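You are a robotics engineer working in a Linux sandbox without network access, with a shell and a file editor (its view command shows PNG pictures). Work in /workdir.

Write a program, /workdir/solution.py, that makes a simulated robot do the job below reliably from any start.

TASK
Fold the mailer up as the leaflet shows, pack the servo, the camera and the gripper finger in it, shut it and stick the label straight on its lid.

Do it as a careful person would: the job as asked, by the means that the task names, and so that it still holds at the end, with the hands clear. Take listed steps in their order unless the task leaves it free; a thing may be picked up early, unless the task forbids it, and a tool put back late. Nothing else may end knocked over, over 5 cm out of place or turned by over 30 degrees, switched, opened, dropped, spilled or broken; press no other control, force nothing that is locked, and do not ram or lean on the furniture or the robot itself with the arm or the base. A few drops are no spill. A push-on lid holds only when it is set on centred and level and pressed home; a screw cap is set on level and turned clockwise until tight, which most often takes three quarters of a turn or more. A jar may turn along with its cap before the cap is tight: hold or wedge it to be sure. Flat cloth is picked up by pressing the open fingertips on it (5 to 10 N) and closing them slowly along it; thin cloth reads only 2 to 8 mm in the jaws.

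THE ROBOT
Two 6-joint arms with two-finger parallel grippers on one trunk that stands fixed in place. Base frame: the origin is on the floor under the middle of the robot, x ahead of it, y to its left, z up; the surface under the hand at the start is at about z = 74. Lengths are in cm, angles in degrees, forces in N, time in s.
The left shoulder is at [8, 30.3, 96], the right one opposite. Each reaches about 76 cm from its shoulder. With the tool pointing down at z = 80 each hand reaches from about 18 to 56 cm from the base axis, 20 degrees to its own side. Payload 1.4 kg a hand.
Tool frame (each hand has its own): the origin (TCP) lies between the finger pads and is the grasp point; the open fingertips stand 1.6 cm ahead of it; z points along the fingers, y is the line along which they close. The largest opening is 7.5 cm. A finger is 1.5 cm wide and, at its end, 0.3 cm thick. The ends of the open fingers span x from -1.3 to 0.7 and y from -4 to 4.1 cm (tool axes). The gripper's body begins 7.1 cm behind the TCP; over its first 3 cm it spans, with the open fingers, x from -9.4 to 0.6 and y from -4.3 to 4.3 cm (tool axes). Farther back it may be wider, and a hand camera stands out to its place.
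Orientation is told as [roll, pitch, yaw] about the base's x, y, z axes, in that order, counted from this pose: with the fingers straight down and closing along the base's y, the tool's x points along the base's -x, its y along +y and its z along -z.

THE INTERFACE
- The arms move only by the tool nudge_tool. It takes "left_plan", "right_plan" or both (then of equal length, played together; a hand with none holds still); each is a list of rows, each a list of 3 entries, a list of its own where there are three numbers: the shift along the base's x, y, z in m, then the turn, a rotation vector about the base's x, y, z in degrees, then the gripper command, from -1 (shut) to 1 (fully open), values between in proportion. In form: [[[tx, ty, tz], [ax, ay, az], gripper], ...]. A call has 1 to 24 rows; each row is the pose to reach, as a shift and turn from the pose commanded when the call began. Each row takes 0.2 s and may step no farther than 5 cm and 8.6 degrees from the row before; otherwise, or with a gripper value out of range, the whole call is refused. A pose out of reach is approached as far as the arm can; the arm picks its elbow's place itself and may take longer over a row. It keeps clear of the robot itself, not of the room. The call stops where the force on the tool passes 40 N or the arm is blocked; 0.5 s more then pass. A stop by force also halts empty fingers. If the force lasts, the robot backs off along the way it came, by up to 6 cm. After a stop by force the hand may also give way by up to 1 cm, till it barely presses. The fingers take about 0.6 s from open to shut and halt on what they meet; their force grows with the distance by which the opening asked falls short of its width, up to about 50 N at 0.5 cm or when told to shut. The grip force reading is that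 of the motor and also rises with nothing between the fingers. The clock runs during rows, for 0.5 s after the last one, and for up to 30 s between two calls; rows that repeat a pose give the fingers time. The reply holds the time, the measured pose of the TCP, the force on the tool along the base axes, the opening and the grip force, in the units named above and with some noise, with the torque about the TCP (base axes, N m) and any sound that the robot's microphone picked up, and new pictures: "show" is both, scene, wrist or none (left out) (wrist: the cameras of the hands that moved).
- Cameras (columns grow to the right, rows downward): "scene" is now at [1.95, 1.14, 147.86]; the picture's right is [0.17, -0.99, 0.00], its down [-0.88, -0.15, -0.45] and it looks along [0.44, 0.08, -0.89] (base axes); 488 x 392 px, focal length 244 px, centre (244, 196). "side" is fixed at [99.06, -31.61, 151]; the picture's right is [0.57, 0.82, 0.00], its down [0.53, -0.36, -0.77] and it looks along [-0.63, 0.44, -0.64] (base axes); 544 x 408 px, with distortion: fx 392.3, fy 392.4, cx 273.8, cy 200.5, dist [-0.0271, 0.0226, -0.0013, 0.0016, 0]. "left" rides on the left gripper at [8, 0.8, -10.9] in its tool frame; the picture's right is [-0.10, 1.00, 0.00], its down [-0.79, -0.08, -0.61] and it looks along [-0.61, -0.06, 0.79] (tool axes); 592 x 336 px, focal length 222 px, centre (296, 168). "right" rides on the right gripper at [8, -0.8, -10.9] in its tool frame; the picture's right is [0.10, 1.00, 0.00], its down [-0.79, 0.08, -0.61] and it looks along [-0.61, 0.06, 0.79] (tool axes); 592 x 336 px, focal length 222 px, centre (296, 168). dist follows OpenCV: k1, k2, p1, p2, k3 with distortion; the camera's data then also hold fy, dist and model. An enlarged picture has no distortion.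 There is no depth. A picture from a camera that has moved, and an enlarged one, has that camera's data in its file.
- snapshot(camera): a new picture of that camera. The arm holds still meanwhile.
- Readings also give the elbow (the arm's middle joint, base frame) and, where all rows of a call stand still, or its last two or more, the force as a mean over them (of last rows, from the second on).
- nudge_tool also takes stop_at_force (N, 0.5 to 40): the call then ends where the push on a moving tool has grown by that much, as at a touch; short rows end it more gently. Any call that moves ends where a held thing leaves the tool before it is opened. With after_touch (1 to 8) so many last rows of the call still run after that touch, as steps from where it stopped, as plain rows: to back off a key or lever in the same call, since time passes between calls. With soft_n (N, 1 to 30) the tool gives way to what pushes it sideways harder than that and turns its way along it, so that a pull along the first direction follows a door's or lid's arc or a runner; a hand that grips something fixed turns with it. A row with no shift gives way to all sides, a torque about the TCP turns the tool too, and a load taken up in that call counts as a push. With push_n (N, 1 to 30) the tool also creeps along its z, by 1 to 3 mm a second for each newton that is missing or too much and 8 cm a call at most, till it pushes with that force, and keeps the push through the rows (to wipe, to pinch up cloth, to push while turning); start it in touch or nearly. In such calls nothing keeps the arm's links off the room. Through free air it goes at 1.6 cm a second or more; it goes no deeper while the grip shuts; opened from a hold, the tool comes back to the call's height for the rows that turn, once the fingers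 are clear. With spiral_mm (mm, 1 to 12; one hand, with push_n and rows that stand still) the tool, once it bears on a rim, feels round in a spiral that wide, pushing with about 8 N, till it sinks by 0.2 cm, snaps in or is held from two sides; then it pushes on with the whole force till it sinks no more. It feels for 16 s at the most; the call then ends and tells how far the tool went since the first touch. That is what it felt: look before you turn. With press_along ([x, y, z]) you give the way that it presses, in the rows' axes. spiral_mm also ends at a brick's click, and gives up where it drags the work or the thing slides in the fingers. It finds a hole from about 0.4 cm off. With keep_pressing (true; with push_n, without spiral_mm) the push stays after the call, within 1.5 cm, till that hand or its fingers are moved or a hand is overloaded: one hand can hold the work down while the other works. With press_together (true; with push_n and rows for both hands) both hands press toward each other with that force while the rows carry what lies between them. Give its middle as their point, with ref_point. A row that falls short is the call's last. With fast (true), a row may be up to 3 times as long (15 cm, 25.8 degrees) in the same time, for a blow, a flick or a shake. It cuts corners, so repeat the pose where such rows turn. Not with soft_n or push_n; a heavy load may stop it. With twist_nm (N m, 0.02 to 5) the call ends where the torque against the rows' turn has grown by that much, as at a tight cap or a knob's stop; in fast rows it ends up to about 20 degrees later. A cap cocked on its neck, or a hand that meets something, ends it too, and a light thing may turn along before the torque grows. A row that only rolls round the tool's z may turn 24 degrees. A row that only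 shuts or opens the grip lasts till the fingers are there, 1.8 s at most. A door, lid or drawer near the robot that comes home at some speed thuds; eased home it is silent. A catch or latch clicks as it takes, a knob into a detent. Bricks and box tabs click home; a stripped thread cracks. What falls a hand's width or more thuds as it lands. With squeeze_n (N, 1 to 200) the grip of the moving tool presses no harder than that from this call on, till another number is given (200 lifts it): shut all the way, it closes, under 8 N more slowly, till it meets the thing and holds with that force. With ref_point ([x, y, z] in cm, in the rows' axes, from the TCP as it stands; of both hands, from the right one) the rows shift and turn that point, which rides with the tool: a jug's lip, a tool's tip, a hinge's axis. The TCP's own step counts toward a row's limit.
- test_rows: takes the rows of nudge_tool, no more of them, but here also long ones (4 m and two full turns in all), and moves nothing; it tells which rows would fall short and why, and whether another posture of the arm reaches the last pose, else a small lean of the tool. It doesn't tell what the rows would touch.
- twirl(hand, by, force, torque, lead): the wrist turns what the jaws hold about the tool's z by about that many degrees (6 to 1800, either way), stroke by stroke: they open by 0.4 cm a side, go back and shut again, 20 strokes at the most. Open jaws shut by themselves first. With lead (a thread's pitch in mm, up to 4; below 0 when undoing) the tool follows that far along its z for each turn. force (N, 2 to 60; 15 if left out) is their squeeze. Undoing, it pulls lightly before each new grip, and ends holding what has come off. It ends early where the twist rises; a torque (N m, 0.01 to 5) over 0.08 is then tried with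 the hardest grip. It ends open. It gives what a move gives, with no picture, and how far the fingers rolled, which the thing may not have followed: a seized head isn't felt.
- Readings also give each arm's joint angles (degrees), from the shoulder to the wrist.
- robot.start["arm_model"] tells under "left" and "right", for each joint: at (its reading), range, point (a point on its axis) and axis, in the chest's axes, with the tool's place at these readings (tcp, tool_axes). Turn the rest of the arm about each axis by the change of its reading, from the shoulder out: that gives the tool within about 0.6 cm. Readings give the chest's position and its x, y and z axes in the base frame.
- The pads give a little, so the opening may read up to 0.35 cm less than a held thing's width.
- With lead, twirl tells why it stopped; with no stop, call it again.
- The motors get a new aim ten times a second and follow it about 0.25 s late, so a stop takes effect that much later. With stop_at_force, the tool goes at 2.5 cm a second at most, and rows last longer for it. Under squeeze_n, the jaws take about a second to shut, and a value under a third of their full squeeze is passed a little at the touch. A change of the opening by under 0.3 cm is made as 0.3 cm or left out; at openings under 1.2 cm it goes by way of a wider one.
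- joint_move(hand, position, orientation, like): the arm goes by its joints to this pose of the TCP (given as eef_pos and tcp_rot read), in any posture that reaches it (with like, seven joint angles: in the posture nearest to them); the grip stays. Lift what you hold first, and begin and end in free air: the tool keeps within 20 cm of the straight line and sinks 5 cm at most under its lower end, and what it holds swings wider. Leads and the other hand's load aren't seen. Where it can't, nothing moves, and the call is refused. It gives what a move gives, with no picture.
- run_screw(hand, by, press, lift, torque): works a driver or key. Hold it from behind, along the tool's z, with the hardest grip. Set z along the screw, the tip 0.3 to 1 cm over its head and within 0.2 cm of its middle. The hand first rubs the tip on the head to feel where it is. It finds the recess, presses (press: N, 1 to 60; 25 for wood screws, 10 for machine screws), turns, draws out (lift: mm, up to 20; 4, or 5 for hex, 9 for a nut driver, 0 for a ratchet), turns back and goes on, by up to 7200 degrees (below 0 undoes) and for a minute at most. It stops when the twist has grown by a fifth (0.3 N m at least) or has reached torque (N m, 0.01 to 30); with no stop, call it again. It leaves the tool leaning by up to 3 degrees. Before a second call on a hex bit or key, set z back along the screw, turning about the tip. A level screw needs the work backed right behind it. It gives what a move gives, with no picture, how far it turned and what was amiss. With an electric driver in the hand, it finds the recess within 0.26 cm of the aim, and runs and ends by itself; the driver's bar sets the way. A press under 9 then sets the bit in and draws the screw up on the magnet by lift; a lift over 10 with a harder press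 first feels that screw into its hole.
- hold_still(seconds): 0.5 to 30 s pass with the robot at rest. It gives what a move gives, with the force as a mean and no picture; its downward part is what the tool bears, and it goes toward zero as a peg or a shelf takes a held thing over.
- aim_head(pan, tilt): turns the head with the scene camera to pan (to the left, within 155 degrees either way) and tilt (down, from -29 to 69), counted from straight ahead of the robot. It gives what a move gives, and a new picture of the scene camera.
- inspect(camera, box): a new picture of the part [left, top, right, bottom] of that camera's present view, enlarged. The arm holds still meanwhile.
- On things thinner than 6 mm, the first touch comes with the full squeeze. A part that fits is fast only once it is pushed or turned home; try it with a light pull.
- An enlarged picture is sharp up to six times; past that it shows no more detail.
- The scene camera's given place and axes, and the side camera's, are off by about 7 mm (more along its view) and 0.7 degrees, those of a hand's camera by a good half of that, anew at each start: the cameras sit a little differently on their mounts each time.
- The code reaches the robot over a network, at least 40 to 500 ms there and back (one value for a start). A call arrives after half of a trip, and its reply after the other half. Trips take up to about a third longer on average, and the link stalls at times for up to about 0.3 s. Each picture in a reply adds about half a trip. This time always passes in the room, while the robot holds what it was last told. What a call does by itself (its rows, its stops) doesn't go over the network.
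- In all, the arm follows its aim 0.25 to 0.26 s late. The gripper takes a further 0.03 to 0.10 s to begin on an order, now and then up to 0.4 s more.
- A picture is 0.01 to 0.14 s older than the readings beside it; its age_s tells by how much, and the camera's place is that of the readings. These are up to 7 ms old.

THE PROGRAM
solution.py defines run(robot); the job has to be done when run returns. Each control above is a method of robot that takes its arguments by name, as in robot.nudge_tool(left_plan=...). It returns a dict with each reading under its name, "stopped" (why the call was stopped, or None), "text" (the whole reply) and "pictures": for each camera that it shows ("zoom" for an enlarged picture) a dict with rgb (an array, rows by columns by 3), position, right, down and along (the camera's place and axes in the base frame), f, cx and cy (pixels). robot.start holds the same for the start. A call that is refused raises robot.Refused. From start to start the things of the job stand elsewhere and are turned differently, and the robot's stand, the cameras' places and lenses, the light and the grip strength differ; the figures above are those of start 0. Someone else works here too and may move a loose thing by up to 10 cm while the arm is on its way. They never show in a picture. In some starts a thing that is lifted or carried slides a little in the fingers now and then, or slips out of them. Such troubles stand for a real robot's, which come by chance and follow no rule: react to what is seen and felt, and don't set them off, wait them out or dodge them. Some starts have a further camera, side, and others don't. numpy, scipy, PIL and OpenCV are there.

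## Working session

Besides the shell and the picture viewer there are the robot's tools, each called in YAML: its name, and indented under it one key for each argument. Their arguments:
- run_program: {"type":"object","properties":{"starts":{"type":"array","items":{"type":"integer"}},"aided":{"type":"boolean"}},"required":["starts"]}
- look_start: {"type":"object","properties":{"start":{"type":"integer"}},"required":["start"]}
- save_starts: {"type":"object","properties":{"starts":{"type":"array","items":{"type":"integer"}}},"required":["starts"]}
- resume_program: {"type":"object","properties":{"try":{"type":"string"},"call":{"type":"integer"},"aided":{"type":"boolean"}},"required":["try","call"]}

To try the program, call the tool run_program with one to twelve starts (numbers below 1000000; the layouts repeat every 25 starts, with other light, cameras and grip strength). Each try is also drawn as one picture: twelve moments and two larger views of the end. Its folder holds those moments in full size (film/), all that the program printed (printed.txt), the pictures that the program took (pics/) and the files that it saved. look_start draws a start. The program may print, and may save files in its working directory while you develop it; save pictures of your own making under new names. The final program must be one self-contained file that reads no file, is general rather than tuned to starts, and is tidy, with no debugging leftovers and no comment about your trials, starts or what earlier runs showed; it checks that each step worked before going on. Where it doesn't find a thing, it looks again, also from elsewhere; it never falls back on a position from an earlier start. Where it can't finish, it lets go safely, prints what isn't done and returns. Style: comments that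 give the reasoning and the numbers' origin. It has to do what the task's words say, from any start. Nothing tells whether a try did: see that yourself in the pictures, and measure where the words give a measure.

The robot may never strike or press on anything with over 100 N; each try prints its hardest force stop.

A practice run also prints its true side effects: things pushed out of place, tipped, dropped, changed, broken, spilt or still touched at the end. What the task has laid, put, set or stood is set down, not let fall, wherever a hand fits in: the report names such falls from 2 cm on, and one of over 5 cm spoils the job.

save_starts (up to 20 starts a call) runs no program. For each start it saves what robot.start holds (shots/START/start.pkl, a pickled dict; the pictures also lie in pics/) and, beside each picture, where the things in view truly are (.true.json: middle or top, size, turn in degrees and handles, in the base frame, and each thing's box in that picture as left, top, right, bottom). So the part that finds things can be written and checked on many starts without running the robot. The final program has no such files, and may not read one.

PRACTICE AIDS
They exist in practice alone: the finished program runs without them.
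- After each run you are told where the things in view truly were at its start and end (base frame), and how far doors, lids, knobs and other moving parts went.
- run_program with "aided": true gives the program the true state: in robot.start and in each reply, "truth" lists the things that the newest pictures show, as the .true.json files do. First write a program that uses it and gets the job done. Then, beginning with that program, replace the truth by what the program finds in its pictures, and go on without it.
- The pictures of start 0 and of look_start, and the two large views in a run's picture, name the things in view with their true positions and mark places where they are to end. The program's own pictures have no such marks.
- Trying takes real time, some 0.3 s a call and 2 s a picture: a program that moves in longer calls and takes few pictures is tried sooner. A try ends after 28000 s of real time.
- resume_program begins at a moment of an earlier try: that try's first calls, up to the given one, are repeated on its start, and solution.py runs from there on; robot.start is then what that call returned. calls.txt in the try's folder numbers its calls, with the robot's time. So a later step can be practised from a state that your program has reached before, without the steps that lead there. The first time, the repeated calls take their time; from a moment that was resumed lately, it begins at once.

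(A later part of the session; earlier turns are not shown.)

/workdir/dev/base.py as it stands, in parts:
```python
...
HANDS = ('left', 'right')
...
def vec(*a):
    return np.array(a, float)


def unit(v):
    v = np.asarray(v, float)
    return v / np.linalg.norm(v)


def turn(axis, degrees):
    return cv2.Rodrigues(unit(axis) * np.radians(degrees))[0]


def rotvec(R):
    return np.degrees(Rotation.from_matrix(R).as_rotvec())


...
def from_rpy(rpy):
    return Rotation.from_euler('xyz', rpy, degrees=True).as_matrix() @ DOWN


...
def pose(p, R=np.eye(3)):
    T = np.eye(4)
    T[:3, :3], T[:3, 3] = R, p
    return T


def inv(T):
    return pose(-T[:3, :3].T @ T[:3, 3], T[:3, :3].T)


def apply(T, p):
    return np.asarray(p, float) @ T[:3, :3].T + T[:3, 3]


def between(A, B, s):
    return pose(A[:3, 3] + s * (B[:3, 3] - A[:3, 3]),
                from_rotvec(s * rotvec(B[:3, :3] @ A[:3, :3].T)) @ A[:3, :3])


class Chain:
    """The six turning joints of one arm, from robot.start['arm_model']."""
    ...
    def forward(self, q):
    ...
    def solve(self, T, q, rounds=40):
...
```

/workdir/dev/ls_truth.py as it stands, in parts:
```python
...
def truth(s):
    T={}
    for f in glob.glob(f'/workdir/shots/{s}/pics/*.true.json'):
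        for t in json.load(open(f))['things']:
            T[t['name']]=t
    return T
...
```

```bash
cd /workdir/dev; cat > bot2.py <<'EOF'
import json,pickle,sys
np.set_printoptions(suppress=True,linewidth=220,precision=2)
LOGF=open('log.txt','w',buffering=1)
def log(*a): print(*a,file=LOGF)
def sv(name,p): cv2.imwrite(name+'.png',p['rgb'][:,:,::-1])
SHORT={'mailer front wall':'F','mailer back wall':'B','mailer lid':'lid','mailer tuck flap':'tuck'}
for sd in ('left','right'):
    for a,b_ in (('front ear','fe'),('back ear','be'),('outer wall','o'),('wall top','t'),('inner wall','i'),('lid wing','w')): SHORT[f'mailer {sd} {a}']=sd[0].upper()+b_
SG={'left':-1,'right':1}
OTHER={'left':'right','right':'left'}
U,V,Z=np.eye(3)
def sin(a): return np.sin(np.radians(a))
def cos(a): return np.cos(np.radians(a))
def tool(z,x=None,y=None):
    z=unit(z)
    if x is None: x=np.cross(y,z)
    x=unit(np.array(x)-z*(np.array(x)@z)); return np.c_[x,np.cross(z,x),z]
def lean(h,out=0,near=0,roll=0):
    """camera toward the robot at roll 0, outward at roll 90; wrist leans outward, then toward the robot"""
    s=SG[h]
    return turn(U,near)@turn(V,s*out)@turn(Z,s*roll)@tool(-Z,x=-V)
TIP=vec(0,0,1.6)
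KP=vec(80,80,80,10,10,10)
PLAY=vec(0.21,0.65,0.42,0.3,0.38,0.36)
class Aim:
    def __init__(s,T,gap=None,F=(0,0,0),tip=TIP): s.T,s.gap,s.F,s.tip=T,gap,np.array(F,float),tip
class Bot:
    def __init__(s,robot,st,offs,state=None):
        s.robot=robot; s.r=robot.start
        s.ch={h:Chain(st['arm_model'][h],np.array(st['chest position'])) for h in HANDS}
        s.cams=dict(st["pictures"]); s.offs=offs; s.st=st
        s.cmd={h:s.read(h) for h in HANDS}
        s.aim={h:Aim(s.true(h),s.r[h+'_finger_gap']) for h in HANDS}
        s.play={h:np.zeros(6) for h in HANDS}
        s.n=0; s.k=0; s.states={}; s.truth={}; s.A={}
        if state:
            s.cmd,aim,s.play,s.n,s.M,s.A=state; s.aim={h:Aim(*aim[h]) for h in HANDS}
    def read(s,h): return pose(s.r[h+'_eef_pos'],from_rpy(s.r[h+'_tcp_rot']))
    def q(s,h): return np.array(s.r[h+'_joint angles'])[[0,1,3,4,5,6]]
    def true(s,h):
        T=s.read(h); q,e=s.ch[h].solve(T,s.q(h)); return s.ch[h].forward(q+s.offs[h])[0]@inv(s.ch[h].forward(q)[0])@T
    def at(s,p,R,gap=None,F=(0,0,0),tip=TIP,M=None):
        M=s.M if M is None else M
        return Aim(M@pose(np.array(p,float)-R@tip,R),gap,M[:3,:3]@np.array(F,float),tip)
    def tip(s,h): return apply(inv(s.M)@s.true(h),s.aim[h].tip)
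    def call(s,name,**k):
        r=getattr(s.robot,name)(**k); s.n+=1
        if 'left_eef_pos' in r: s.r=r
        s.truth={t['name']:t for t in r.get('truth',[])}
        for n,t in s.truth.items():
            if n in SHORT: s.A[SHORT[n]]=t['now']
        s.last=r
        extra=[l for l in r['text'].split('\n') if l and not l.startswith(('t:','left_','right_','chest','head','left joints allow','right joints allow','truth','taken','stops so')) and 'times; it has' not in l and 'Enlarged' not in l]
        if extra: log('   #',s.n,extra)
        return r
    def save(s):
        s.states[s.n]=(dict(s.cmd),{h:(a.T,a.gap,a.F,a.tip) for h,a in s.aim.items()},dict(s.play),s.n,s.M,dict(s.A)); pickle.dump(s.states,open('states.pkl','wb'))
    def command(s,h,T,F,tip,q0,play):
        q,e=s.ch[h].solve(T,q0)
        if e>0.1: raise RuntimeError(f'unreachable {h} {apply(inv(s.M)@T,TIP)} {q} {e:.2f}')
        now,pts,ax=s.ch[h].forward(q)
        dq=np.degrees(np.cross(ax,apply(T,tip)-pts)/100@F/KP)
        play=np.clip(play+(q-q0)/0.25,-1,1)
        return s.ch[h].forward(q-s.offs[h]+dq+PLAY*play)[0]@inv(now)@T,q,play
    def go(s,left=None,right=None,step=3.,ang=7.,hold=0,dF=2.,**k):
        paths={h:p if isinstance(p,list) else [p] for h,p in (('left',left),('right',right)) if p is not None}
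        last={h:s.aim[h] for h in paths}; q={h:s.ch[h].solve(last[h].T,s.q(h))[0] for h in paths}; play=dict(s.play)
        rows={h:[] for h in paths}
        for i in range(max(map(len,paths.values()))):
            to={h:p[min(i,len(p)-1)] for h,p in paths.items()}
            m=1
            for h,a in to.items():
                if a.gap is None: a.gap=last[h].gap
                if a.T is None: a.T=last[h].T
                d=max(np.linalg.norm(a.T[:3,3]-last[h].T[:3,3])/step,np.linalg.norm(rotvec(a.T[:3,:3]@last[h].T[:3,:3].T))/ang)
                m=max(m,int(np.ceil(d+np.linalg.norm(a.F-last[h].F)/dF*(0.3 if d>1 else 1)-1e-6)),int(np.ceil(np.linalg.norm(a.F-last[h].F)/dF)))
            for h,a in to.items():
                for j in range(1,m+1):
                    mid=Aim(between(last[h].T,a.T,j/m),a.gap,last[h].F+(a.F-last[h].F)*j/m,a.tip)
                    C,q[h],play[h]=s.command(h,mid.T,mid.F,mid.tip,q[h],play[h])
                    rows[h].append((C,mid,play[h]))
                last[h]=a
        for h in rows: rows[h]+=[rows[h][-1]]*hold
        N=len(next(iter(rows.values())))
        for a in range(0,N,24):
            plans={h+'_plan':[[((T[:3,3]-s.cmd[h][:3,3])/100).tolist(),rotvec(T[:3,:3]@s.cmd[h][:3,:3].T).tolist(),float(np.clip(w.gap/3.75-1,-1,1))] for T,w,_ in rows[h][a:a+24]] for h in rows}
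            r=s.call('nudge_tool',**plans,**k)
            for h in rows: s.cmd[h],s.aim[h],s.play[h]=rows[h][a:a+24][-1]
            if r['stopped'] or 'out of reach' in r['text']:
                log('   stopped',r['stopped'])
                for h in rows: s.cmd[h]=s.read(h); s.aim[h]=Aim(s.true(h),s.aim[h].gap)
                s.save(); raise RuntimeError('stopped')
        s.save()
        return r
    def jaws(s,hold=0,**k):
        g={h:k.pop(h) for h in HANDS if h in k}
        return s.go(**{h:Aim(s.aim[h].T,v,s.aim[h].F,s.aim[h].tip) for h,v in g.items()},hold=hold,**k)
    def angles(s):
        t=s.truth
        out=' '.join(f"{SHORT[k]}={t[k]['now']:g}" for k in SHORT if k in t and abs(t[k]['now'])>0.4)
        if 'mailer' in t: out+=f" M={t['mailer']['centre']},{t['mailer']['yaw']},{t['mailer']['tilt']}"
        return out
    def show(s,tag,hands=HANDS):
        o=''
        for h in hands:
            p=s.tip(h); e=p-apply(inv(s.M)@s.aim[h].T,s.aim[h].tip)
            o+=f" {h[0]}{p.round(1)} e{e.round(1)} F{(s.M[:3,:3].T@s.r[h+'_ft_force']).round(0)} g{s.r[h+'_finger_gap']:.2f}"
        log(s.n,tag,o,s.angles())
    def zoom(s,cam,p,size,name=None):
        P=s.cams[cam]
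        d=apply(s.M,p)-P['position']; z=d@P['along']
        u=P['cx']+P['f']*(d@P['right'])/z; v=P['cy']+P['f']*(d@P['down'])/z; w=size/2*P['f']/z
        H,W=P['rgb'].shape[:2]; hh=w*H/W
        u=np.clip(u,w,W-w); v=np.clip(v,hh,H-hh)
        r=s.call('inspect',camera=cam,box=[int(u-w),int(v-hh),int(u+w),int(v+hh)])
        s.k+=1; sv(f'z{s.k:02d}_{s.n}_{name or cam}',r['pictures']['zoom']); log(s.n,'pic',s.k,name,s.angles()); s.save()
        return r['pictures']['zoom']
    def snap(s,cam,name=None):
        r=s.call('snapshot',camera=cam); s.k+=1; sv(f'z{s.k:02d}_{s.n}_{name or cam}',r['pictures'][cam]); s.save()
    def sync(s):
        if 'mailer' in s.truth:
            t=s.truth['mailer']; c=np.array(t['centre']); yaw=t['yaw']; num=den=0
            for k,w in s.truth.items():
                if 'pivot' in w and k.endswith('outer wall'):
                    p=turn([0,0,1],-yaw)@(w['pivot']-c); num+=p[1]*p[0]; den+=p[0]**2
            if den: yaw+=np.clip(np.degrees(num/den),-.5,.5)
            s.M=pose([c[0],c[1],74.],turn([0,0,1],yaw))
def resume(robot,run,start,offs,call):
    import glob
    d=glob.glob(f'/workdir/runs/{run:03d}_*')[0]
    S=pickle.load(open(d+'/states.pkl','rb')); st=pickle.load(open(f'/workdir/shots/{start}/start.pkl','rb'))
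    k=max(k for k in S if k<=call)
    b=Bot(robot,st,offs,S[k]); b.n=call; b.last=robot.start; b.truth={t['name']:t for t in robot.start.get('truth',[])}
    b.states={k:v for k,v in S.items() if k<=call}
    return b
OFFS={'left':vec(0.82,-0.67,1.67,-2.29,1.29,0.36),'right':vec(-0.67,0.52,-0.3,0.51,-0.91,-4.87)}
EOF
cat > s1.py <<'EOF'
def lift_sides(b):
    gap=2; f=11
    def aim(h,u,z,F=(0,0)):
        R=lean(h,out=8); return b.at([SG[h]*u,0,z],R,gap,[-SG[h]*F[0],0,F[1]],vec(0,SG[h]*np.sign(R[0,1])*gap/2,1.6))
    def both(pts,**k): b.go(**{h:[aim(h,*p) for p in pts] for h in HANDS},**k)
    both([(25.2,12),(25.2,1.5)]); both([(25.2,0,(0,-2.5))],step=0.35); b.show('down')
    both([(23.9,0,(2,-2.5)),(23.6,0,(f,-2))],step=0.5,dF=1.5); b.show('push')
    def arc(an,f=f):
        T=min(3.5,an/8); return 17+6.6*cos(an),6.8*sin(an),(f*cos(an)+T*sin(an),-f*sin(an)+T*cos(an))
    for a in ((3,6,9,12,15,18,21,24,27,30),(34,38,42,46,50),(55,60),(65,70)):
        both([arc(an) for an in a],step=0.5); b.show(f'arc{a[-1]}')
    both([(19.3,6.4,(2,0)),(23,6),(25,7)],step=1.); b.show('off')
def handle(b,h,an,gap,back=0,M=None,depth=3.):
    s=SG[h]; r=6.7-depth+back
    return b.at([s*(17.3+r*cos(an)),0,0.15+r*sin(an)],lean(h,out=90-an),gap,M=M)
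def tilt(b,al):
    return b.M@pose([0,31,0])@pose([0,0,0],turn(U,-al))@pose([0,-31,0])
def front_pinch(b):
    an=42; h='left'
    def fw(th,gap,M=None,back=0,ln=None):
        r=6.8-3+back; ln=90-th if ln is None else ln
        return b.at([3,-6.15-r*cos(th),0.15+r*sin(th)],turn(U,ln)@lean('right',out=15,roll=90),gap,M=M)
    b.go(left=[handle(b,h,an,4.5,5),handle(b,h,an,4.5)],right=b.at([8,-16,16],turn(U,30)@lean('right',out=15,roll=90),6),step=1.5); b.show('astride')
    b.jaws(left=0); b.show('pinch')
    b.go(left=[handle(b,h,an,0,M=tilt(b,al)) for al in (5,11)],step=1.5); b.show('tilt'); b.zoom('scene',[0,0,5],70)
    e=apply(inv(b.M)@tilt(b,11),[3,-12.97,0.15]); R=turn(U,38)@lean('right',out=15,roll=90)
    b.go(right=[b.at(e-R[:,2]*3,R,6),b.at(e+R[:,2]*3,R,6)],step=1.5); b.show('fork'); b.zoom('scene',[0,0,5],70)
    b.jaws(right=0); b.show('pinch'); b.zoom('scene',[0,0,5],70)
    b.jaws(left=4.5); b.show('free')
    b.go(left=handle(b,h,an,4.5,7,M=tilt(b,11)),step=2); b.show('away')
    for th,al in ((60,7),(75,3),(90,0),(105,0),(120,0)):
        b.go(right=fw(th-al,0,tilt(b,al)),step=1.5); b.show(f'fold{th}',['right'])
    b.zoom('scene',[0,0,5],70)
    b.go(right=[fw(90,0),fw(65,0)],step=1.5); b.show('back',['right'])
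    b.jaws(right=3); b.go(right=fw(65,3,back=7)); b.show('off',['right']); b.zoom('scene',[0,0,5],70)
def run(robot):
    b=Bot(robot,robot.start,OFFS); b.M=pose([41.5,-2.2,74.0],turn([0,0,1],-100.2))
    lift_sides(b); b.sync(); front_pinch(b)
EOF
cat base.py bot2.py s1.py > ../solution.py; python3 dry.py 9
```

```text
ROW SHORT left 4 [46.4 18.7 83.8] [ -0.  71.  42.  88.  44. -13.] 0.6652391293401158
ROW SHORT left 0 [46.4 18.7 83.8] [ -0.  71.  42.  88.  44. -13.] 0.6641370130109618Traceback (most recent call last):
  File "/workdir/dev/dry.py", line 33, in <module>
    R=Fake(int(sys.argv[1])); runpy.run_path('/workdir/solution.py')['run'](R); print('dry ok',R.r['t'])
                              ~~~~~~~~~~~~~~~~~~~~~~~~~~~~~~~~~~~~~~~~~~~~~^^^
  File "/workdir/solution.py", line 263, in run
    lift_sides(b); b.sync(); front_pinch(b)
                             ~~~~~~~~~~~^^^
  File "/workdir/solution.py", line 255, in front_pinch
    b.go(left=handle(b,h,an,4.5,7,M=tilt(b,11)),step=2); b.show('away')
    ~~~~^^^^^^^^^^^^^^^^^^^^^^^^^^^^^^^^^^^^^^^^^^^^^^^
  File "/workdir/solution.py", line 169, in go
    C,q[h],play[h]=s.command(h,mid.T,mid.F,mid.tip,q[h],play[h])
                   ~~~~~~~~~^^^^^^^^^^^^^^^^^^^^^^^^^^^^^^^^^^^^
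  File "/workdir/solution.py", line 149, in command
    if e>0.1: raise RuntimeError(f'unreachable {h} {apply(inv(s.M)@T,TIP)} {q} {e:.2f}')
              ^^^^^^^^^^^^^^^^^^^^^^^^^^^^^^^^^^^^^^^^^^^^^^^^^^^^^^^^^^^^^^^^^^^^^^^^^^
RuntimeError: unreachable left [-21.35   1.29   9.64] [ -0.87  72.42  36.5   88.    45.18 -15.36] 2.31
```

```bash
cd /workdir/dev; ls -la; cat base.py; cat bot2.py; cat s1.py
```

```text
total 15832
drwxr-xr-x 2 agent agent    4096 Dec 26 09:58 .
drwxr-xr-x 7 agent agent    4096 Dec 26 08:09 ..
-rw-r--r-- 1 agent agent     871 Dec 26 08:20 a1.py
-rw-r--r-- 1 agent agent    1537 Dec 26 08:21 a2.py
-rw-r--r-- 1 agent agent    2633 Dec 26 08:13 base.py
-rw-r--r-- 1 agent agent    3327 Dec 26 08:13 bot0.py
-rw-r--r-- 1 agent agent    7147 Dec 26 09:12 bot1.py
-rw-r--r-- 1 agent agent    7770 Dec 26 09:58 bot2.py
-rw-r--r-- 1 agent agent   15970 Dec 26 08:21 cal9.pkl
-rw-r--r-- 1 agent agent 4617463 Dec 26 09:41 coll.pkl
-rw-r--r-- 1 agent agent    1832 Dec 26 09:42 dry.py
-rw-r--r-- 1 agent agent    2253 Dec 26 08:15 e1.py
-rw-r--r-- 1 agent agent    1370 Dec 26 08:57 e10.py
-rw-r--r-- 1 agent agent    1422 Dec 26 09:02 e11.py
-rw-r--r-- 1 agent agent    1563 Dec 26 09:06 e12.py
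-rw-r--r-- 1 agent agent    1237 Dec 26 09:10 e13.py
-rw-r--r-- 1 agent agent     912 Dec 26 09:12 e14.py
-rw-r--r-- 1 agent agent    1275 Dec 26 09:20 e15.py
-rw-r--r-- 1 agent agent    1369 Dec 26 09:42 e16.py
-rw-r--r-- 1 agent agent    1172 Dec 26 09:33 e17.py
-rw-r--r-- 1 agent agent    1602 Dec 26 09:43 e18.py
-rw-r--r-- 1 agent agent    1274 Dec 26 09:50 e19.py
-rw-r--r-- 1 agent agent    1441 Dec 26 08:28 e2.py
-rw-r--r-- 1 agent agent    1120 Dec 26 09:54 e20.py
-rw-r--r-- 1 agent agent    1145 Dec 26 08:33 e3.py
-rw-r--r-- 1 agent agent    1740 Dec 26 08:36 e4.py
-rw-r--r-- 1 agent agent    1296 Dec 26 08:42 e5.py
-rw-r--r-- 1 agent agent    1787 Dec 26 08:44 e6.py
-rw-r--r-- 1 agent agent    1437 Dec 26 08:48 e7.py
-rw-r--r-- 1 agent agent    1231 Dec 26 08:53 e8.py
-rw-r--r-- 1 agent agent    1204 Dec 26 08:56 e9.py
-rw-r--r-- 1 agent agent    3039 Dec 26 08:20 fit0.py
-rw-r--r-- 1 agent agent    1903 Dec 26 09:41 hand.py
-rw-r--r-- 1 agent agent     392 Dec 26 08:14 kin.py
-rwxr-xr-x 1 agent agent     296 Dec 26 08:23 last.sh
-rw-r--r-- 1 agent agent 3901936 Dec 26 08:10 leaf.png
-rw-r--r-- 1 agent agent     331 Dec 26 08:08 ls_truth.py
-rw-r--r-- 1 agent agent    2413 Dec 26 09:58 s1.py
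-rw-r--r-- 1 agent agent 3411794 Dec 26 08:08 sheet_a.png
-rw-r--r-- 1 agent agent 3543385 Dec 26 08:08 sheet_b.png
-rw-r--r-- 1 agent agent  548892 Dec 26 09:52 t.png
-rw-r--r-- 1 agent agent     262 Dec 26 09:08 top.py
-rw-r--r-- 1 agent agent    1650 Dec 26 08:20 vis.py
import numpy as np
import cv2
from scipy.spatial.transform import Rotation
from scipy.optimize import least_squares

HANDS = ('left', 'right')
DOWN = np.diag([-1.0, 1.0, -1.0])


def vec(*a):
    return np.array(a, float)


def unit(v):
    v = np.asarray(v, float)
    return v / np.linalg.norm(v)


def turn(axis, degrees):
    return cv2.Rodrigues(unit(axis) * np.radians(degrees))[0]


def rotvec(R):
    return np.degrees(Rotation.from_matrix(R).as_rotvec())


def from_rotvec(v):
    return cv2.Rodrigues(np.radians(np.asarray(v, float)))[0]


def from_rpy(rpy):
    return Rotation.from_euler('xyz', rpy, degrees=True).as_matrix() @ DOWN


def to_rpy(R):
    return Rotation.from_matrix(R @ DOWN).as_euler('xyz', degrees=True)


def pose(p, R=np.eye(3)):
    T = np.eye(4)
    T[:3, :3], T[:3, 3] = R, p
    return T


def inv(T):
    return pose(-T[:3, :3].T @ T[:3, 3], T[:3, :3].T)


def apply(T, p):
    return np.asarray(p, float) @ T[:3, :3].T + T[:3, 3]


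def between(A, B, s):
    return pose(A[:3, 3] + s * (B[:3, 3] - A[:3, 3]),
                from_rotvec(s * rotvec(B[:3, :3] @ A[:3, :3].T)) @ A[:3, :3])


class Chain:
    """The six turning joints of one arm, from robot.start['arm_model']."""

    def __init__(self, model, chest):
        use = [0, 1, 3, 4, 5, 6]
        self.at = np.array(model['at'])[use]
        self.range = np.array(model['range'])[use]
        self.point = np.array(model['point'])[use] + chest
        self.axis = np.array([unit(model['axis'][i]) for i in use])
        u, _, vt = np.linalg.svd(np.array(model['tool_axes']).T)
        self.tool = pose(np.array(model['tcp']) + chest, u @ vt)

    def forward(self, q):
        T = np.eye(4)
        points, axes = np.empty((6, 3)), np.empty((6, 3))
        for i in range(6):
            points[i], axes[i] = apply(T, self.point[i]), T[:3, :3] @ self.axis[i]
            R = cv2.Rodrigues(self.axis[i] * np.radians(q[i] - self.at[i]))[0]
            T = T @ pose(self.point[i] - R @ self.point[i], R)
        return T @ self.tool, points, axes

    def solve(self, T, q, rounds=40):
        q = np.array(q, float)
        for _ in range(rounds):
            now, points, axes = self.forward(q)
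            e = np.r_[T[:3, 3] - now[:3, 3], 15 * cv2.Rodrigues(T[:3, :3] @ now[:3, :3].T)[0].ravel()]
            if np.linalg.norm(e) < 0.005:
                break
            J = np.c_[np.cross(axes, now[:3, 3] - points), 15 * axes].T
            step = np.degrees(np.linalg.solve(J.T @ J + 0.5 * np.eye(6), J.T @ e))
            q = np.clip(q + step * min(1, 25 / np.abs(step).max()), *self.range.T)
        return q, np.linalg.norm(e)
import json,pickle,sys
np.set_printoptions(suppress=True,linewidth=220,precision=2)
LOGF=open('log.txt','w',buffering=1)
def log(*a): print(*a,file=LOGF)
def sv(name,p): cv2.imwrite(name+'.png',p['rgb'][:,:,::-1])
SHORT={'mailer front wall':'F','mailer back wall':'B','mailer lid':'lid','mailer tuck flap':'tuck'}
for sd in ('left','right'):
    for a,b_ in (('front ear','fe'),('back ear','be'),('outer wall','o'),('wall top','t'),('inner wall','i'),('lid wing','w')): SHORT[f'mailer {sd} {a}']=sd[0].upper()+b_
SG={'left':-1,'right':1}
OTHER={'left':'right','right':'left'}
U,V,Z=np.eye(3)
def sin(a): return np.sin(np.radians(a))
def cos(a): return np.cos(np.radians(a))
def tool(z,x=None,y=None):
    z=unit(z)
    if x is None: x=np.cross(y,z)
    x=unit(np.array(x)-z*(np.array(x)@z)); return np.c_[x,np.cross(z,x),z]
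def lean(h,out=0,near=0,roll=0):
    """camera toward the robot at roll 0, outward at roll 90; wrist leans outward, then toward the robot"""
    s=SG[h]
    return turn(U,near)@turn(V,s*out)@turn(Z,s*roll)@tool(-Z,x=-V)
TIP=vec(0,0,1.6)
KP=vec(80,80,80,10,10,10)
PLAY=vec(0.21,0.65,0.42,0.3,0.38,0.36)
class Aim:
    def __init__(s,T,gap=None,F=(0,0,0),tip=TIP): s.T,s.gap,s.F,s.tip=T,gap,np.array(F,float),tip
class Bot:
    def __init__(s,robot,st,offs,state=None):
        s.robot=robot; s.r=robot.start
        s.ch={h:Chain(st['arm_model'][h],np.array(st['chest position'])) for h in HANDS}
        s.cams=dict(st["pictures"]); s.offs=offs; s.st=st
        s.cmd={h:s.read(h) for h in HANDS}
        s.aim={h:Aim(s.true(h),s.r[h+'_finger_gap']) for h in HANDS}
        s.play={h:np.zeros(6) for h in HANDS}
        s.n=0; s.k=0; s.states={}; s.truth={}; s.A={}
        if state:
            s.cmd,aim,s.play,s.n,s.M,s.A=state; s.aim={h:Aim(*aim[h]) for h in HANDS}
    def read(s,h): return pose(s.r[h+'_eef_pos'],from_rpy(s.r[h+'_tcp_rot']))
    def q(s,h): return np.array(s.r[h+'_joint angles'])[[0,1,3,4,5,6]]
    def true(s,h):
        T=s.read(h); q,e=s.ch[h].solve(T,s.q(h)); return s.ch[h].forward(q+s.offs[h])[0]@inv(s.ch[h].forward(q)[0])@T
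    def at(s,p,R,gap=None,F=(0,0,0),tip=TIP,M=None):
        M=s.M if M is None else M
        return Aim(M@pose(np.array(p,float)-R@tip,R),gap,M[:3,:3]@np.array(F,float),tip)
    def tip(s,h): return apply(inv(s.M)@s.true(h),s.aim[h].tip)
    def call(s,name,**k):
        r=getattr(s.robot,name)(**k); s.n+=1
        if 'left_eef_pos' in r: s.r=r
        s.truth={t['name']:t for t in r.get('truth',[])}
        for n,t in s.truth.items():
            if n in SHORT: s.A[SHORT[n]]=t['now']
        s.last=r
        extra=[l for l in r['text'].split('\n') if l and not l.startswith(('t:','left_','right_','chest','head','left joints allow','right joints allow','truth','taken','stops so')) and 'times; it has' not in l and 'Enlarged' not in l]
        if extra: log('   #',s.n,extra)
        return r
    def save(s):
        s.states[s.n]=(dict(s.cmd),{h:(a.T,a.gap,a.F,a.tip) for h,a in s.aim.items()},dict(s.play),s.n,s.M,dict(s.A)); pickle.dump(s.states,open('states.pkl','wb'))
    def command(s,h,T,F,tip,q0,play):
        q,e=s.ch[h].solve(T,q0)
        if e>0.1: raise RuntimeError(f'unreachable {h} {apply(inv(s.M)@T,TIP)} {q} {e:.2f}')
        now,pts,ax=s.ch[h].forward(q)
        dq=np.degrees(np.cross(ax,apply(T,tip)-pts)/100@F/KP)
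        play=np.clip(play+(q-q0)/0.25,-1,1)
        return s.ch[h].forward(q-s.offs[h]+dq+PLAY*play)[0]@inv(now)@T,q,play
    def go(s,left=None,right=None,step=3.,ang=7.,hold=0,dF=2.,**k):
        paths={h:p if isinstance(p,list) else [p] for h,p in (('left',left),('right',right)) if p is not None}
        last={h:s.aim[h] for h in paths}; q={h:s.ch[h].solve(last[h].T,s.q(h))[0] for h in paths}; play=dict(s.play)
        rows={h:[] for h in paths}
        for i in range(max(map(len,paths.values()))):
            to={h:p[min(i,len(p)-1)] for h,p in paths.items()}
            m=1
            for h,a in to.items():
                if a.gap is None: a.gap=last[h].gap
                if a.T is None: a.T=last[h].T
                d=max(np.linalg.norm(a.T[:3,3]-last[h].T[:3,3])/step,np.linalg.norm(rotvec(a.T[:3,:3]@last[h].T[:3,:3].T))/ang)
                m=max(m,int(np.ceil(d+np.linalg.norm(a.F-last[h].F)/dF*(0.3 if d>1 else 1)-1e-6)),int(np.ceil(np.linalg.norm(a.F-last[h].F)/dF)))
            for h,a in to.items():
                for j in range(1,m+1):
                    mid=Aim(between(last[h].T,a.T,j/m),a.gap,last[h].F+(a.F-last[h].F)*j/m,a.tip)
                    C,q[h],play[h]=s.command(h,mid.T,mid.F,mid.tip,q[h],play[h])
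                    rows[h].append((C,mid,play[h]))
                last[h]=a
        for h in rows: rows[h]+=[rows[h][-1]]*hold
        N=len(next(iter(rows.values())))
        for a in range(0,N,24):
            plans={h+'_plan':[[((T[:3,3]-s.cmd[h][:3,3])/100).tolist(),rotvec(T[:3,:3]@s.cmd[h][:3,:3].T).tolist(),float(np.clip(w.gap/3.75-1,-1,1))] for T,w,_ in rows[h][a:a+24]] for h in rows}
            r=s.call('nudge_tool',**plans,**k)
            for h in rows: s.cmd[h],s.aim[h],s.play[h]=rows[h][a:a+24][-1]
            if r['stopped'] or 'out of reach' in r['text']:
                log('   stopped',r['stopped'])
                for h in rows: s.cmd[h]=s.read(h); s.aim[h]=Aim(s.true(h),s.aim[h].gap)
                s.save(); raise RuntimeError('stopped')
        s.save()
        return r
    def jaws(s,hold=0,**k):
        g={h:k.pop(h) for h in HANDS if h in k}
        return s.go(**{h:Aim(s.aim[h].T,v,s.aim[h].F,s.aim[h].tip) for h,v in g.items()},hold=hold,**k)
    def angles(s):
        t=s.truth
        out=' '.join(f"{SHORT[k]}={t[k]['now']:g}" for k in SHORT if k in t and abs(t[k]['now'])>0.4)
        if 'mailer' in t: out+=f" M={t['mailer']['centre']},{t['mailer']['yaw']},{t['mailer']['tilt']}"
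        return out
    def show(s,tag,hands=HANDS):
        o=''
        for h in hands:
            p=s.tip(h); e=p-apply(inv(s.M)@s.aim[h].T,s.aim[h].tip)
            o+=f" {h[0]}{p.round(1)} e{e.round(1)} F{(s.M[:3,:3].T@s.r[h+'_ft_force']).round(0)} g{s.r[h+'_finger_gap']:.2f}"
        log(s.n,tag,o,s.angles())
    def zoom(s,cam,p,size,name=None):
        P=s.cams[cam]
        d=apply(s.M,p)-P['position']; z=d@P['along']
        u=P['cx']+P['f']*(d@P['right'])/z; v=P['cy']+P['f']*(d@P['down'])/z; w=size/2*P['f']/z
        H,W=P['rgb'].shape[:2]; hh=w*H/W
        u=np.clip(u,w,W-w); v=np.clip(v,hh,H-hh)
        r=s.call('inspect',camera=cam,box=[int(u-w),int(v-hh),int(u+w),int(v+hh)])
        s.k+=1; sv(f'z{s.k:02d}_{s.n}_{name or cam}',r['pictures']['zoom']); log(s.n,'pic',s.k,name,s.angles()); s.save()
        return r['pictures']['zoom']
    def snap(s,cam,name=None):
        r=s.call('snapshot',camera=cam); s.k+=1; sv(f'z{s.k:02d}_{s.n}_{name or cam}',r['pictures'][cam]); s.save()
    def sync(s):
        if 'mailer' in s.truth:
            t=s.truth['mailer']; c=np.array(t['centre']); yaw=t['yaw']; num=den=0
            for k,w in s.truth.items():
                if 'pivot' in w and k.endswith('outer wall'):
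                    p=turn([0,0,1],-yaw)@(w['pivot']-c); num+=p[1]*p[0]; den+=p[0]**2
            if den: yaw+=np.clip(np.degrees(num/den),-.5,.5)
            s.M=pose([c[0],c[1],74.],turn([0,0,1],yaw))
def resume(robot,run,start,offs,call):
    import glob
    d=glob.glob(f'/workdir/runs/{run:03d}_*')[0]
    S=pickle.load(open(d+'/states.pkl','rb')); st=pickle.load(open(f'/workdir/shots/{start}/start.pkl','rb'))
    k=max(k for k in S if k<=call)
    b=Bot(robot,st,offs,S[k]); b.n=call; b.last=robot.start; b.truth={t['name']:t for t in robot.start.get('truth',[])}
    b.states={k:v for k,v in S.items() if k<=call}
    return b
OFFS={'left':vec(0.82,-0.67,1.67,-2.29,1.29,0.36),'right':vec(-0.67,0.52,-0.3,0.51,-0.91,-4.87)}
def lift_sides(b):
    gap=2; f=11
    def aim(h,u,z,F=(0,0)):
        R=lean(h,out=8); return b.at([SG[h]*u,0,z],R,gap,[-SG[h]*F[0],0,F[1]],vec(0,SG[h]*np.sign(R[0,1])*gap/2,1.6))
    def both(pts,**k): b.go(**{h:[aim(h,*p) for p in pts] for h in HANDS},**k)
    both([(25.2,12),(25.2,1.5)]); both([(25.2,0,(0,-2.5))],step=0.35); b.show('down')
    both([(23.9,0,(2,-2.5)),(23.6,0,(f,-2))],step=0.5,dF=1.5); b.show('push')
    def arc(an,f=f):
        T=min(3.5,an/8); return 17+6.6*cos(an),6.8*sin(an),(f*cos(an)+T*sin(an),-f*sin(an)+T*cos(an))
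    for a in ((3,6,9,12,15,18,21,24,27,30),(34,38,42,46,50),(55,60),(65,70)):
        both([arc(an) for an in a],step=0.5); b.show(f'arc{a[-1]}')
    both([(19.3,6.4,(2,0)),(23,6),(25,7)],step=1.); b.show('off')
def handle(b,h,an,gap,back=0,M=None,depth=3.):
    s=SG[h]; r=6.7-depth+back
    return b.at([s*(17.3+r*cos(an)),0,0.15+r*sin(an)],lean(h,out=90-an),gap,M=M)
def tilt(b,al):
    return b.M@pose([0,31,0])@pose([0,0,0],turn(U,-al))@pose([0,-31,0])
def front_pinch(b):
    an=42; h='left'
    def fw(th,gap,M=None,back=0,ln=None):
        r=6.8-3+back; ln=90-th if ln is None else ln
        return b.at([3,-6.15-r*cos(th),0.15+r*sin(th)],turn(U,ln)@lean('right',out=15,roll=90),gap,M=M)
    b.go(left=[handle(b,h,an,4.5,5),handle(b,h,an,4.5)],right=b.at([8,-16,16],turn(U,30)@lean('right',out=15,roll=90),6),step=1.5); b.show('astride')
    b.jaws(left=0); b.show('pinch')
    b.go(left=[handle(b,h,an,0,M=tilt(b,al)) for al in (5,11)],step=1.5); b.show('tilt'); b.zoom('scene',[0,0,5],70)
    e=apply(inv(b.M)@tilt(b,11),[3,-12.97,0.15]); R=turn(U,38)@lean('right',out=15,roll=90)
    b.go(right=[b.at(e-R[:,2]*3,R,6),b.at(e+R[:,2]*3,R,6)],step=1.5); b.show('fork'); b.zoom('scene',[0,0,5],70)
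    b.jaws(right=0); b.show('pinch'); b.zoom('scene',[0,0,5],70)
    b.jaws(left=4.5); b.show('free')
    b.go(left=handle(b,h,an,4.5,7,M=tilt(b,11)),step=2); b.show('away')
    for th,al in ((60,7),(75,3),(90,0),(105,0),(120,0)):
        b.go(right=fw(th-al,0,tilt(b,al)),step=1.5); b.show(f'fold{th}',['right'])
    b.zoom('scene',[0,0,5],70)
    b.go(right=[fw(90,0),fw(65,0)],step=1.5); b.show('back',['right'])
    b.jaws(right=3); b.go(right=fw(65,3,back=7)); b.show('off',['right']); b.zoom('scene',[0,0,5],70)
def run(robot):
    b=Bot(robot,robot.start,OFFS); b.M=pose([41.5,-2.2,74.0],turn([0,0,1],-100.2))
    lift_sides(b); b.sync(); front_pinch(b)
```

```bash
cd /workdir/dev; cat hand.py; cat dry.py; cat last.sh; cat fit0.py; ls ../runs
```

```text
from base import *
import pickle
from scipy.spatial import cKDTree
ST=pickle.load(open('/workdir/shots/9/start.pkl','rb'))
CH={h:Chain(ST['arm_model'][h],np.array(ST['chest position'])) for h in HANDS}
def boxpts(lo,hi,s=0.7):
    g=np.stack(np.meshgrid(*[np.linspace(a,b,max(2,int((b-a)/s)+1)) for a,b in zip(lo,hi)],indexing='ij'),-1).reshape(-1,3)
    return g[((np.abs(g-lo)<1e-6)|(np.abs(g-hi)<1e-6)).any(1)]
def cyl(a,b,r,s=1.0):
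    a=np.array(a,float);b=np.array(b,float);d=unit(b-a);x=unit(np.cross(d,[0.3,0.5,0.8]));y=np.cross(d,x)
    t=np.linspace(0,2*np.pi,int(6.3*r/s),endpoint=False)
    ring=np.outer(np.cos(t),x)+np.outer(np.sin(t),y)
    return np.vstack([a+l*d+r*ring for l in np.linspace(0,np.linalg.norm(b-a),int(np.linalg.norm(b-a)/s)+2)]+[e+k*r*ring for e in (a,b) for k in (0,.35,.7)])
def finger(sg,gap):
    P=[]
    for z in np.arange(1.6,-7.1,-0.4):
        x0=np.interp(-z,[-1.6,-1.2,3.4,4.5,7.1],[-0.4,-1.0,-5,-9.4,-9.4]); th=np.interp(-z,[-1.6,7.1],[0.3,0.6])
        for x in np.linspace(x0,0.65,max(3,int((0.65-x0)/0.5))): P+=[(x,sg*gap/2,z),(x,sg*(gap/2+th),z)]
    return np.array(P)
def parts(h,gap=0):
    s=1 if h=='left' else -1
    return dict(fa=finger(1,gap),fb=finger(-1,gap),body=boxpts(vec(-9.4,-4.3,-10.1),vec(0.6,4.3,-7.1)),motor=cyl([-4.4,0,-10],[-4.4,0,-19],3.2),
                cam=boxpts(vec(6.3,s*0.8-2.1,-14.5),vec(10.3,s*0.8+2.1,-10.5)),stalk=cyl([0,0,-11],[7,0,-13],1))
def arm(h,q,gap=0):
    T,p,a=CH[h].forward(q); o={k:apply(T,v) for k,v in parts(h,gap).items()}
    o['fore']=cyl(p[2],p[3],3.8,1.5); o['upper']=cyl(p[1],p[2],4,1.5); o['w4']=cyl(p[3]-3.5*a[3],p[3]+3.5*a[3],3.3); o['w5']=cyl(p[4]-3*a[4],p[4]+3*a[4],3.3)
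    return o
def dist(A,B):
    best=(99,)
    for kb,b in B.items():
        t=cKDTree(b)
        for ka,a in A.items():
            d=t.query(a)[0].min()
            if d<best[0]: best=(round(d,1),ka,kb)
    return best
import sys,pickle,os,runpy,numpy as np
sys.path.insert(0,'/workdir/dev')
from base import *
import hand
np.set_printoptions(legacy='1.25')
class Fake:
    class Refused(Exception): pass
    def __init__(s,n):
        s.start=pickle.load(open(f'/workdir/shots/{n}/start.pkl','rb')); s.r=dict(s.start); s.r['text']=''
        s.ch={h:Chain(s.start['arm_model'][h],np.array(s.start['chest position'])) for h in HANDS}
        s.T={h:pose(s.r[h+'_eef_pos'],from_rpy(s.r[h+'_tcp_rot'])) for h in HANDS}
        s.q={h:np.array(s.r[h+'_joint angles'])[[0,1,3,4,5,6]] for h in HANDS}
    def nudge_tool(s,left_plan=None,right_plan=None,**k):
        s.r=dict(s.r)
        for h,pl in (('left',left_plan),('right',right_plan)):
            if pl is None: continue
            T0=s.T[h]
            for i,(d,a,g) in enumerate(pl):
                T=pose(T0[:3,3]+100*np.array(d),from_rotvec(a)@T0[:3,:3]); q,e=s.ch[h].solve(T,s.q[h])
                if e>0.1: print('ROW SHORT',h,i,T[:3,3].round(1),q.round(0),e)
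                s.T[h],s.q[h]=T,q
            s.r[h+'_eef_pos']=T[:3,3].tolist(); s.r[h+'_tcp_rot']=to_rpy(T[:3,:3]).tolist(); s.r[h+'_joint angles']=np.insert(q,2,0).tolist(); s.r[h+'_finger_gap']=3.75*(g+1)
        s.n=getattr(s,'cnt',0) if False else s.__dict__.get('n',0)+1
        A={h:hand.arm(h,s.q[h],s.r[h+'_finger_gap']) for h in HANDS}; d=hand.dist(A['left'],A['right'])
        if d[0]<3: print('NEAR',s.n,d)
        s.r['t']+=0.5+0.2*len(left_plan or right_plan)
        return s.r
    def __getattr__(s,n):
        def f(**k):
            r=dict(s.r); r['pictures']=dict(s.start['pictures'],zoom=s.start['pictures']['scene']); return r
        return f
os.makedirs('/tmp/dry',exist_ok=True); os.chdir('/tmp/dry')
R=Fake(int(sys.argv[1])); runpy.run_path('/workdir/solution.py')['run'](R); print('dry ok',R.r['t'])
#!/bin/bash
# usage: last.sh [cols] [scale]
d=$(ls -d /workdir/runs/* | tail -1); echo $d; date; cut -c1-230 $d/log.txt
cd /workdir/dev; python3 -c "
from vis import *
import glob,os
f=sorted(glob.glob('$d/z*.png'))
if f: sheet(f,${1:-4},'t.png',${2:-0.8},[os.path.basename(x)[:-4] for x in f])"
from vis import *
from scipy.ndimage import map_coordinates
HALF=[(0,31.05),(6.0,31.05),(7.1,30.75),(7.92,29.93),(8.22,28.8),(8.22,24.89),(8.72,24.89),(8.72,24.2),(14.6,22.15),(14.6,18.2),(13.6,16.6),(12.4,15.05),(11.3,14.15),(10,13.45),(8.8,13.2),(8.72,12.95),(9.55,12.95),(9.55,12.75),(12.75,12.5),(15.28,11.15),(15.28,6.85),(14.9,6.4),(16.72,6.28),(16.72,5.9),(24.0,5.55),(24.0,4.4),(24.25,4.2),(24.25,2.2),(24,2.0),(24,-2.0),(24.25,-2.2),(24.25,-4.2),(24,-4.4),(24.0,-5.55),(16.72,-5.9),(16.72,-6.28),(14.9,-6.4),(15.28,-6.85),(15.28,-11.2),(12.75,-12.55),(9.55,-12.8),(9.55,-12.97),(1.1,-12.97),(0.78,-12.2),(0,-11.87)]
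OUT=np.array(HALF+[(-u,v) for u,v in HALF[-2:0:-1]])
def samples(poly,step=0.5,trim=0.25):
    P=[];N=[]
    for a,b in zip(poly,np.roll(poly,-1,0)):
        L=np.linalg.norm(b-a)
        if L<0.9: continue
        d=(b-a)/L
        for s in np.linspace(trim,L-trim,max(1,int(L/step))):
            P.append(a+s*d);N.append([-d[1],d[0]])
    return np.array(P),np.array(N)
SP,SN=samples(OUT)
def chroma(rgb):
    f=cv2.GaussianBlur(rgb.astype(np.float32),(0,0),0.6)
    return (f[...,0]-f[...,1])/(f.sum(2)+30), f.mean(2)
def edges(P,C,M,reach,ch):
    # C: camera pose, M: mailer pose (z at table)
    cm=apply(inv(M),C[:3,3])
    z=np.where(((cm[:2]-SP)*SN).sum(1)>0,0.0,0.28)
    X=apply(M,np.c_[SP,z]); X2=apply(M,np.c_[SP+0.05*np.c_[SN[:,1],-SN[:,0]],z]); X3=apply(M,np.c_[SP+0.05*SN,z])
    dep=(X-C[:3,3])@C[:3,2]
    uv=proj(P,X,C); t=proj(P,X2,C)-uv; n=np.c_[-t[:,1],t[:,0]]; n/=np.linalg.norm(n,axis=1)[:,None]
    n*=np.sign(((proj(P,X3,C)-uv)*n).sum(1))[:,None]
    s=np.arange(-reach-3,reach+3.01,0.5)
    pts=uv[:,None]+s[None,:,None]*n[:,None]
    c=map_coordinates(ch[0],[pts[...,1]-.5,pts[...,0]-.5],order=1,cval=np.nan)
    br=map_coordinates(ch[1],[pts[...,1]-.5,pts[...,0]-.5],order=1,cval=np.nan)
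    hi,lo=0.06,-0.07
    res=[]
    for i in range(len(X)):
        if dep[i]<3: continue
        ci=c[i]; inner=ci[:-12]; outer=ci[12:]
        good=(inner>0.03)&(outer<-0.035)&(br[i][12:]>45)&(br[i][:-12]>30)
        if not good.any(): continue
        k=np.where(good)[0]; k=k[np.argmin(np.abs(s[k+6]))]
        a,b=k,k
        while a>0 and good[a-1]: a-=1
        while b<len(good)-1 and good[b+1]: b+=1
        k=(a+b)//2
        seg=ci[k:k+13]; w=np.clip((seg-seg[-1])/(seg[0]-seg[-1]),0,1)
        pos=s[k]+0.5*(w.sum()-0.5)
        res.append((i,pos))
    if not res: return None
    i=np.array([r[0] for r in res]); pos=np.array([r[1] for r in res])
    return np.c_[SP,z][i],uv[i]+pos[:,None]*n[i],n[i]
def dT(x): return pose(x[:3],from_rotvec(x[3:]))
def fit_cam(P,M,C0=None,reaches=(30,14,6,3)):
    C0=cam_T(P) if C0 is None else C0; ch=chroma(P['rgb']); x=np.zeros(6)
    for reach in reaches:
        X,uv,n=edges(P,C0@dT(x),M,reach,ch); Xw=apply(M,X)
        f=lambda x:np.r_[((proj(P,Xw,C0@dT(x))-uv)*n).sum(1),x[:3]*0.2,x[3:]*0.05]
        x=least_squares(f,x,loss='cauchy',f_scale=max(0.5,reach/5)).x
    r=f(x)[:-6]
    return C0@dT(x),len(r),np.median(np.abs(r)),(X,uv,n,r)
003_start15
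004_start9
005_start9
006_start9
007_start9
008_start9
009_start9
010_start9
011_start9
012_start9
013_start9
014_start9
015_start9
016_start9
017_start9
018_start9
019_start9
020_start9
021_start9
022_start9
023_start9
024_start9
025_start9
026_start3
026_start9
027_start3
027_start9
```

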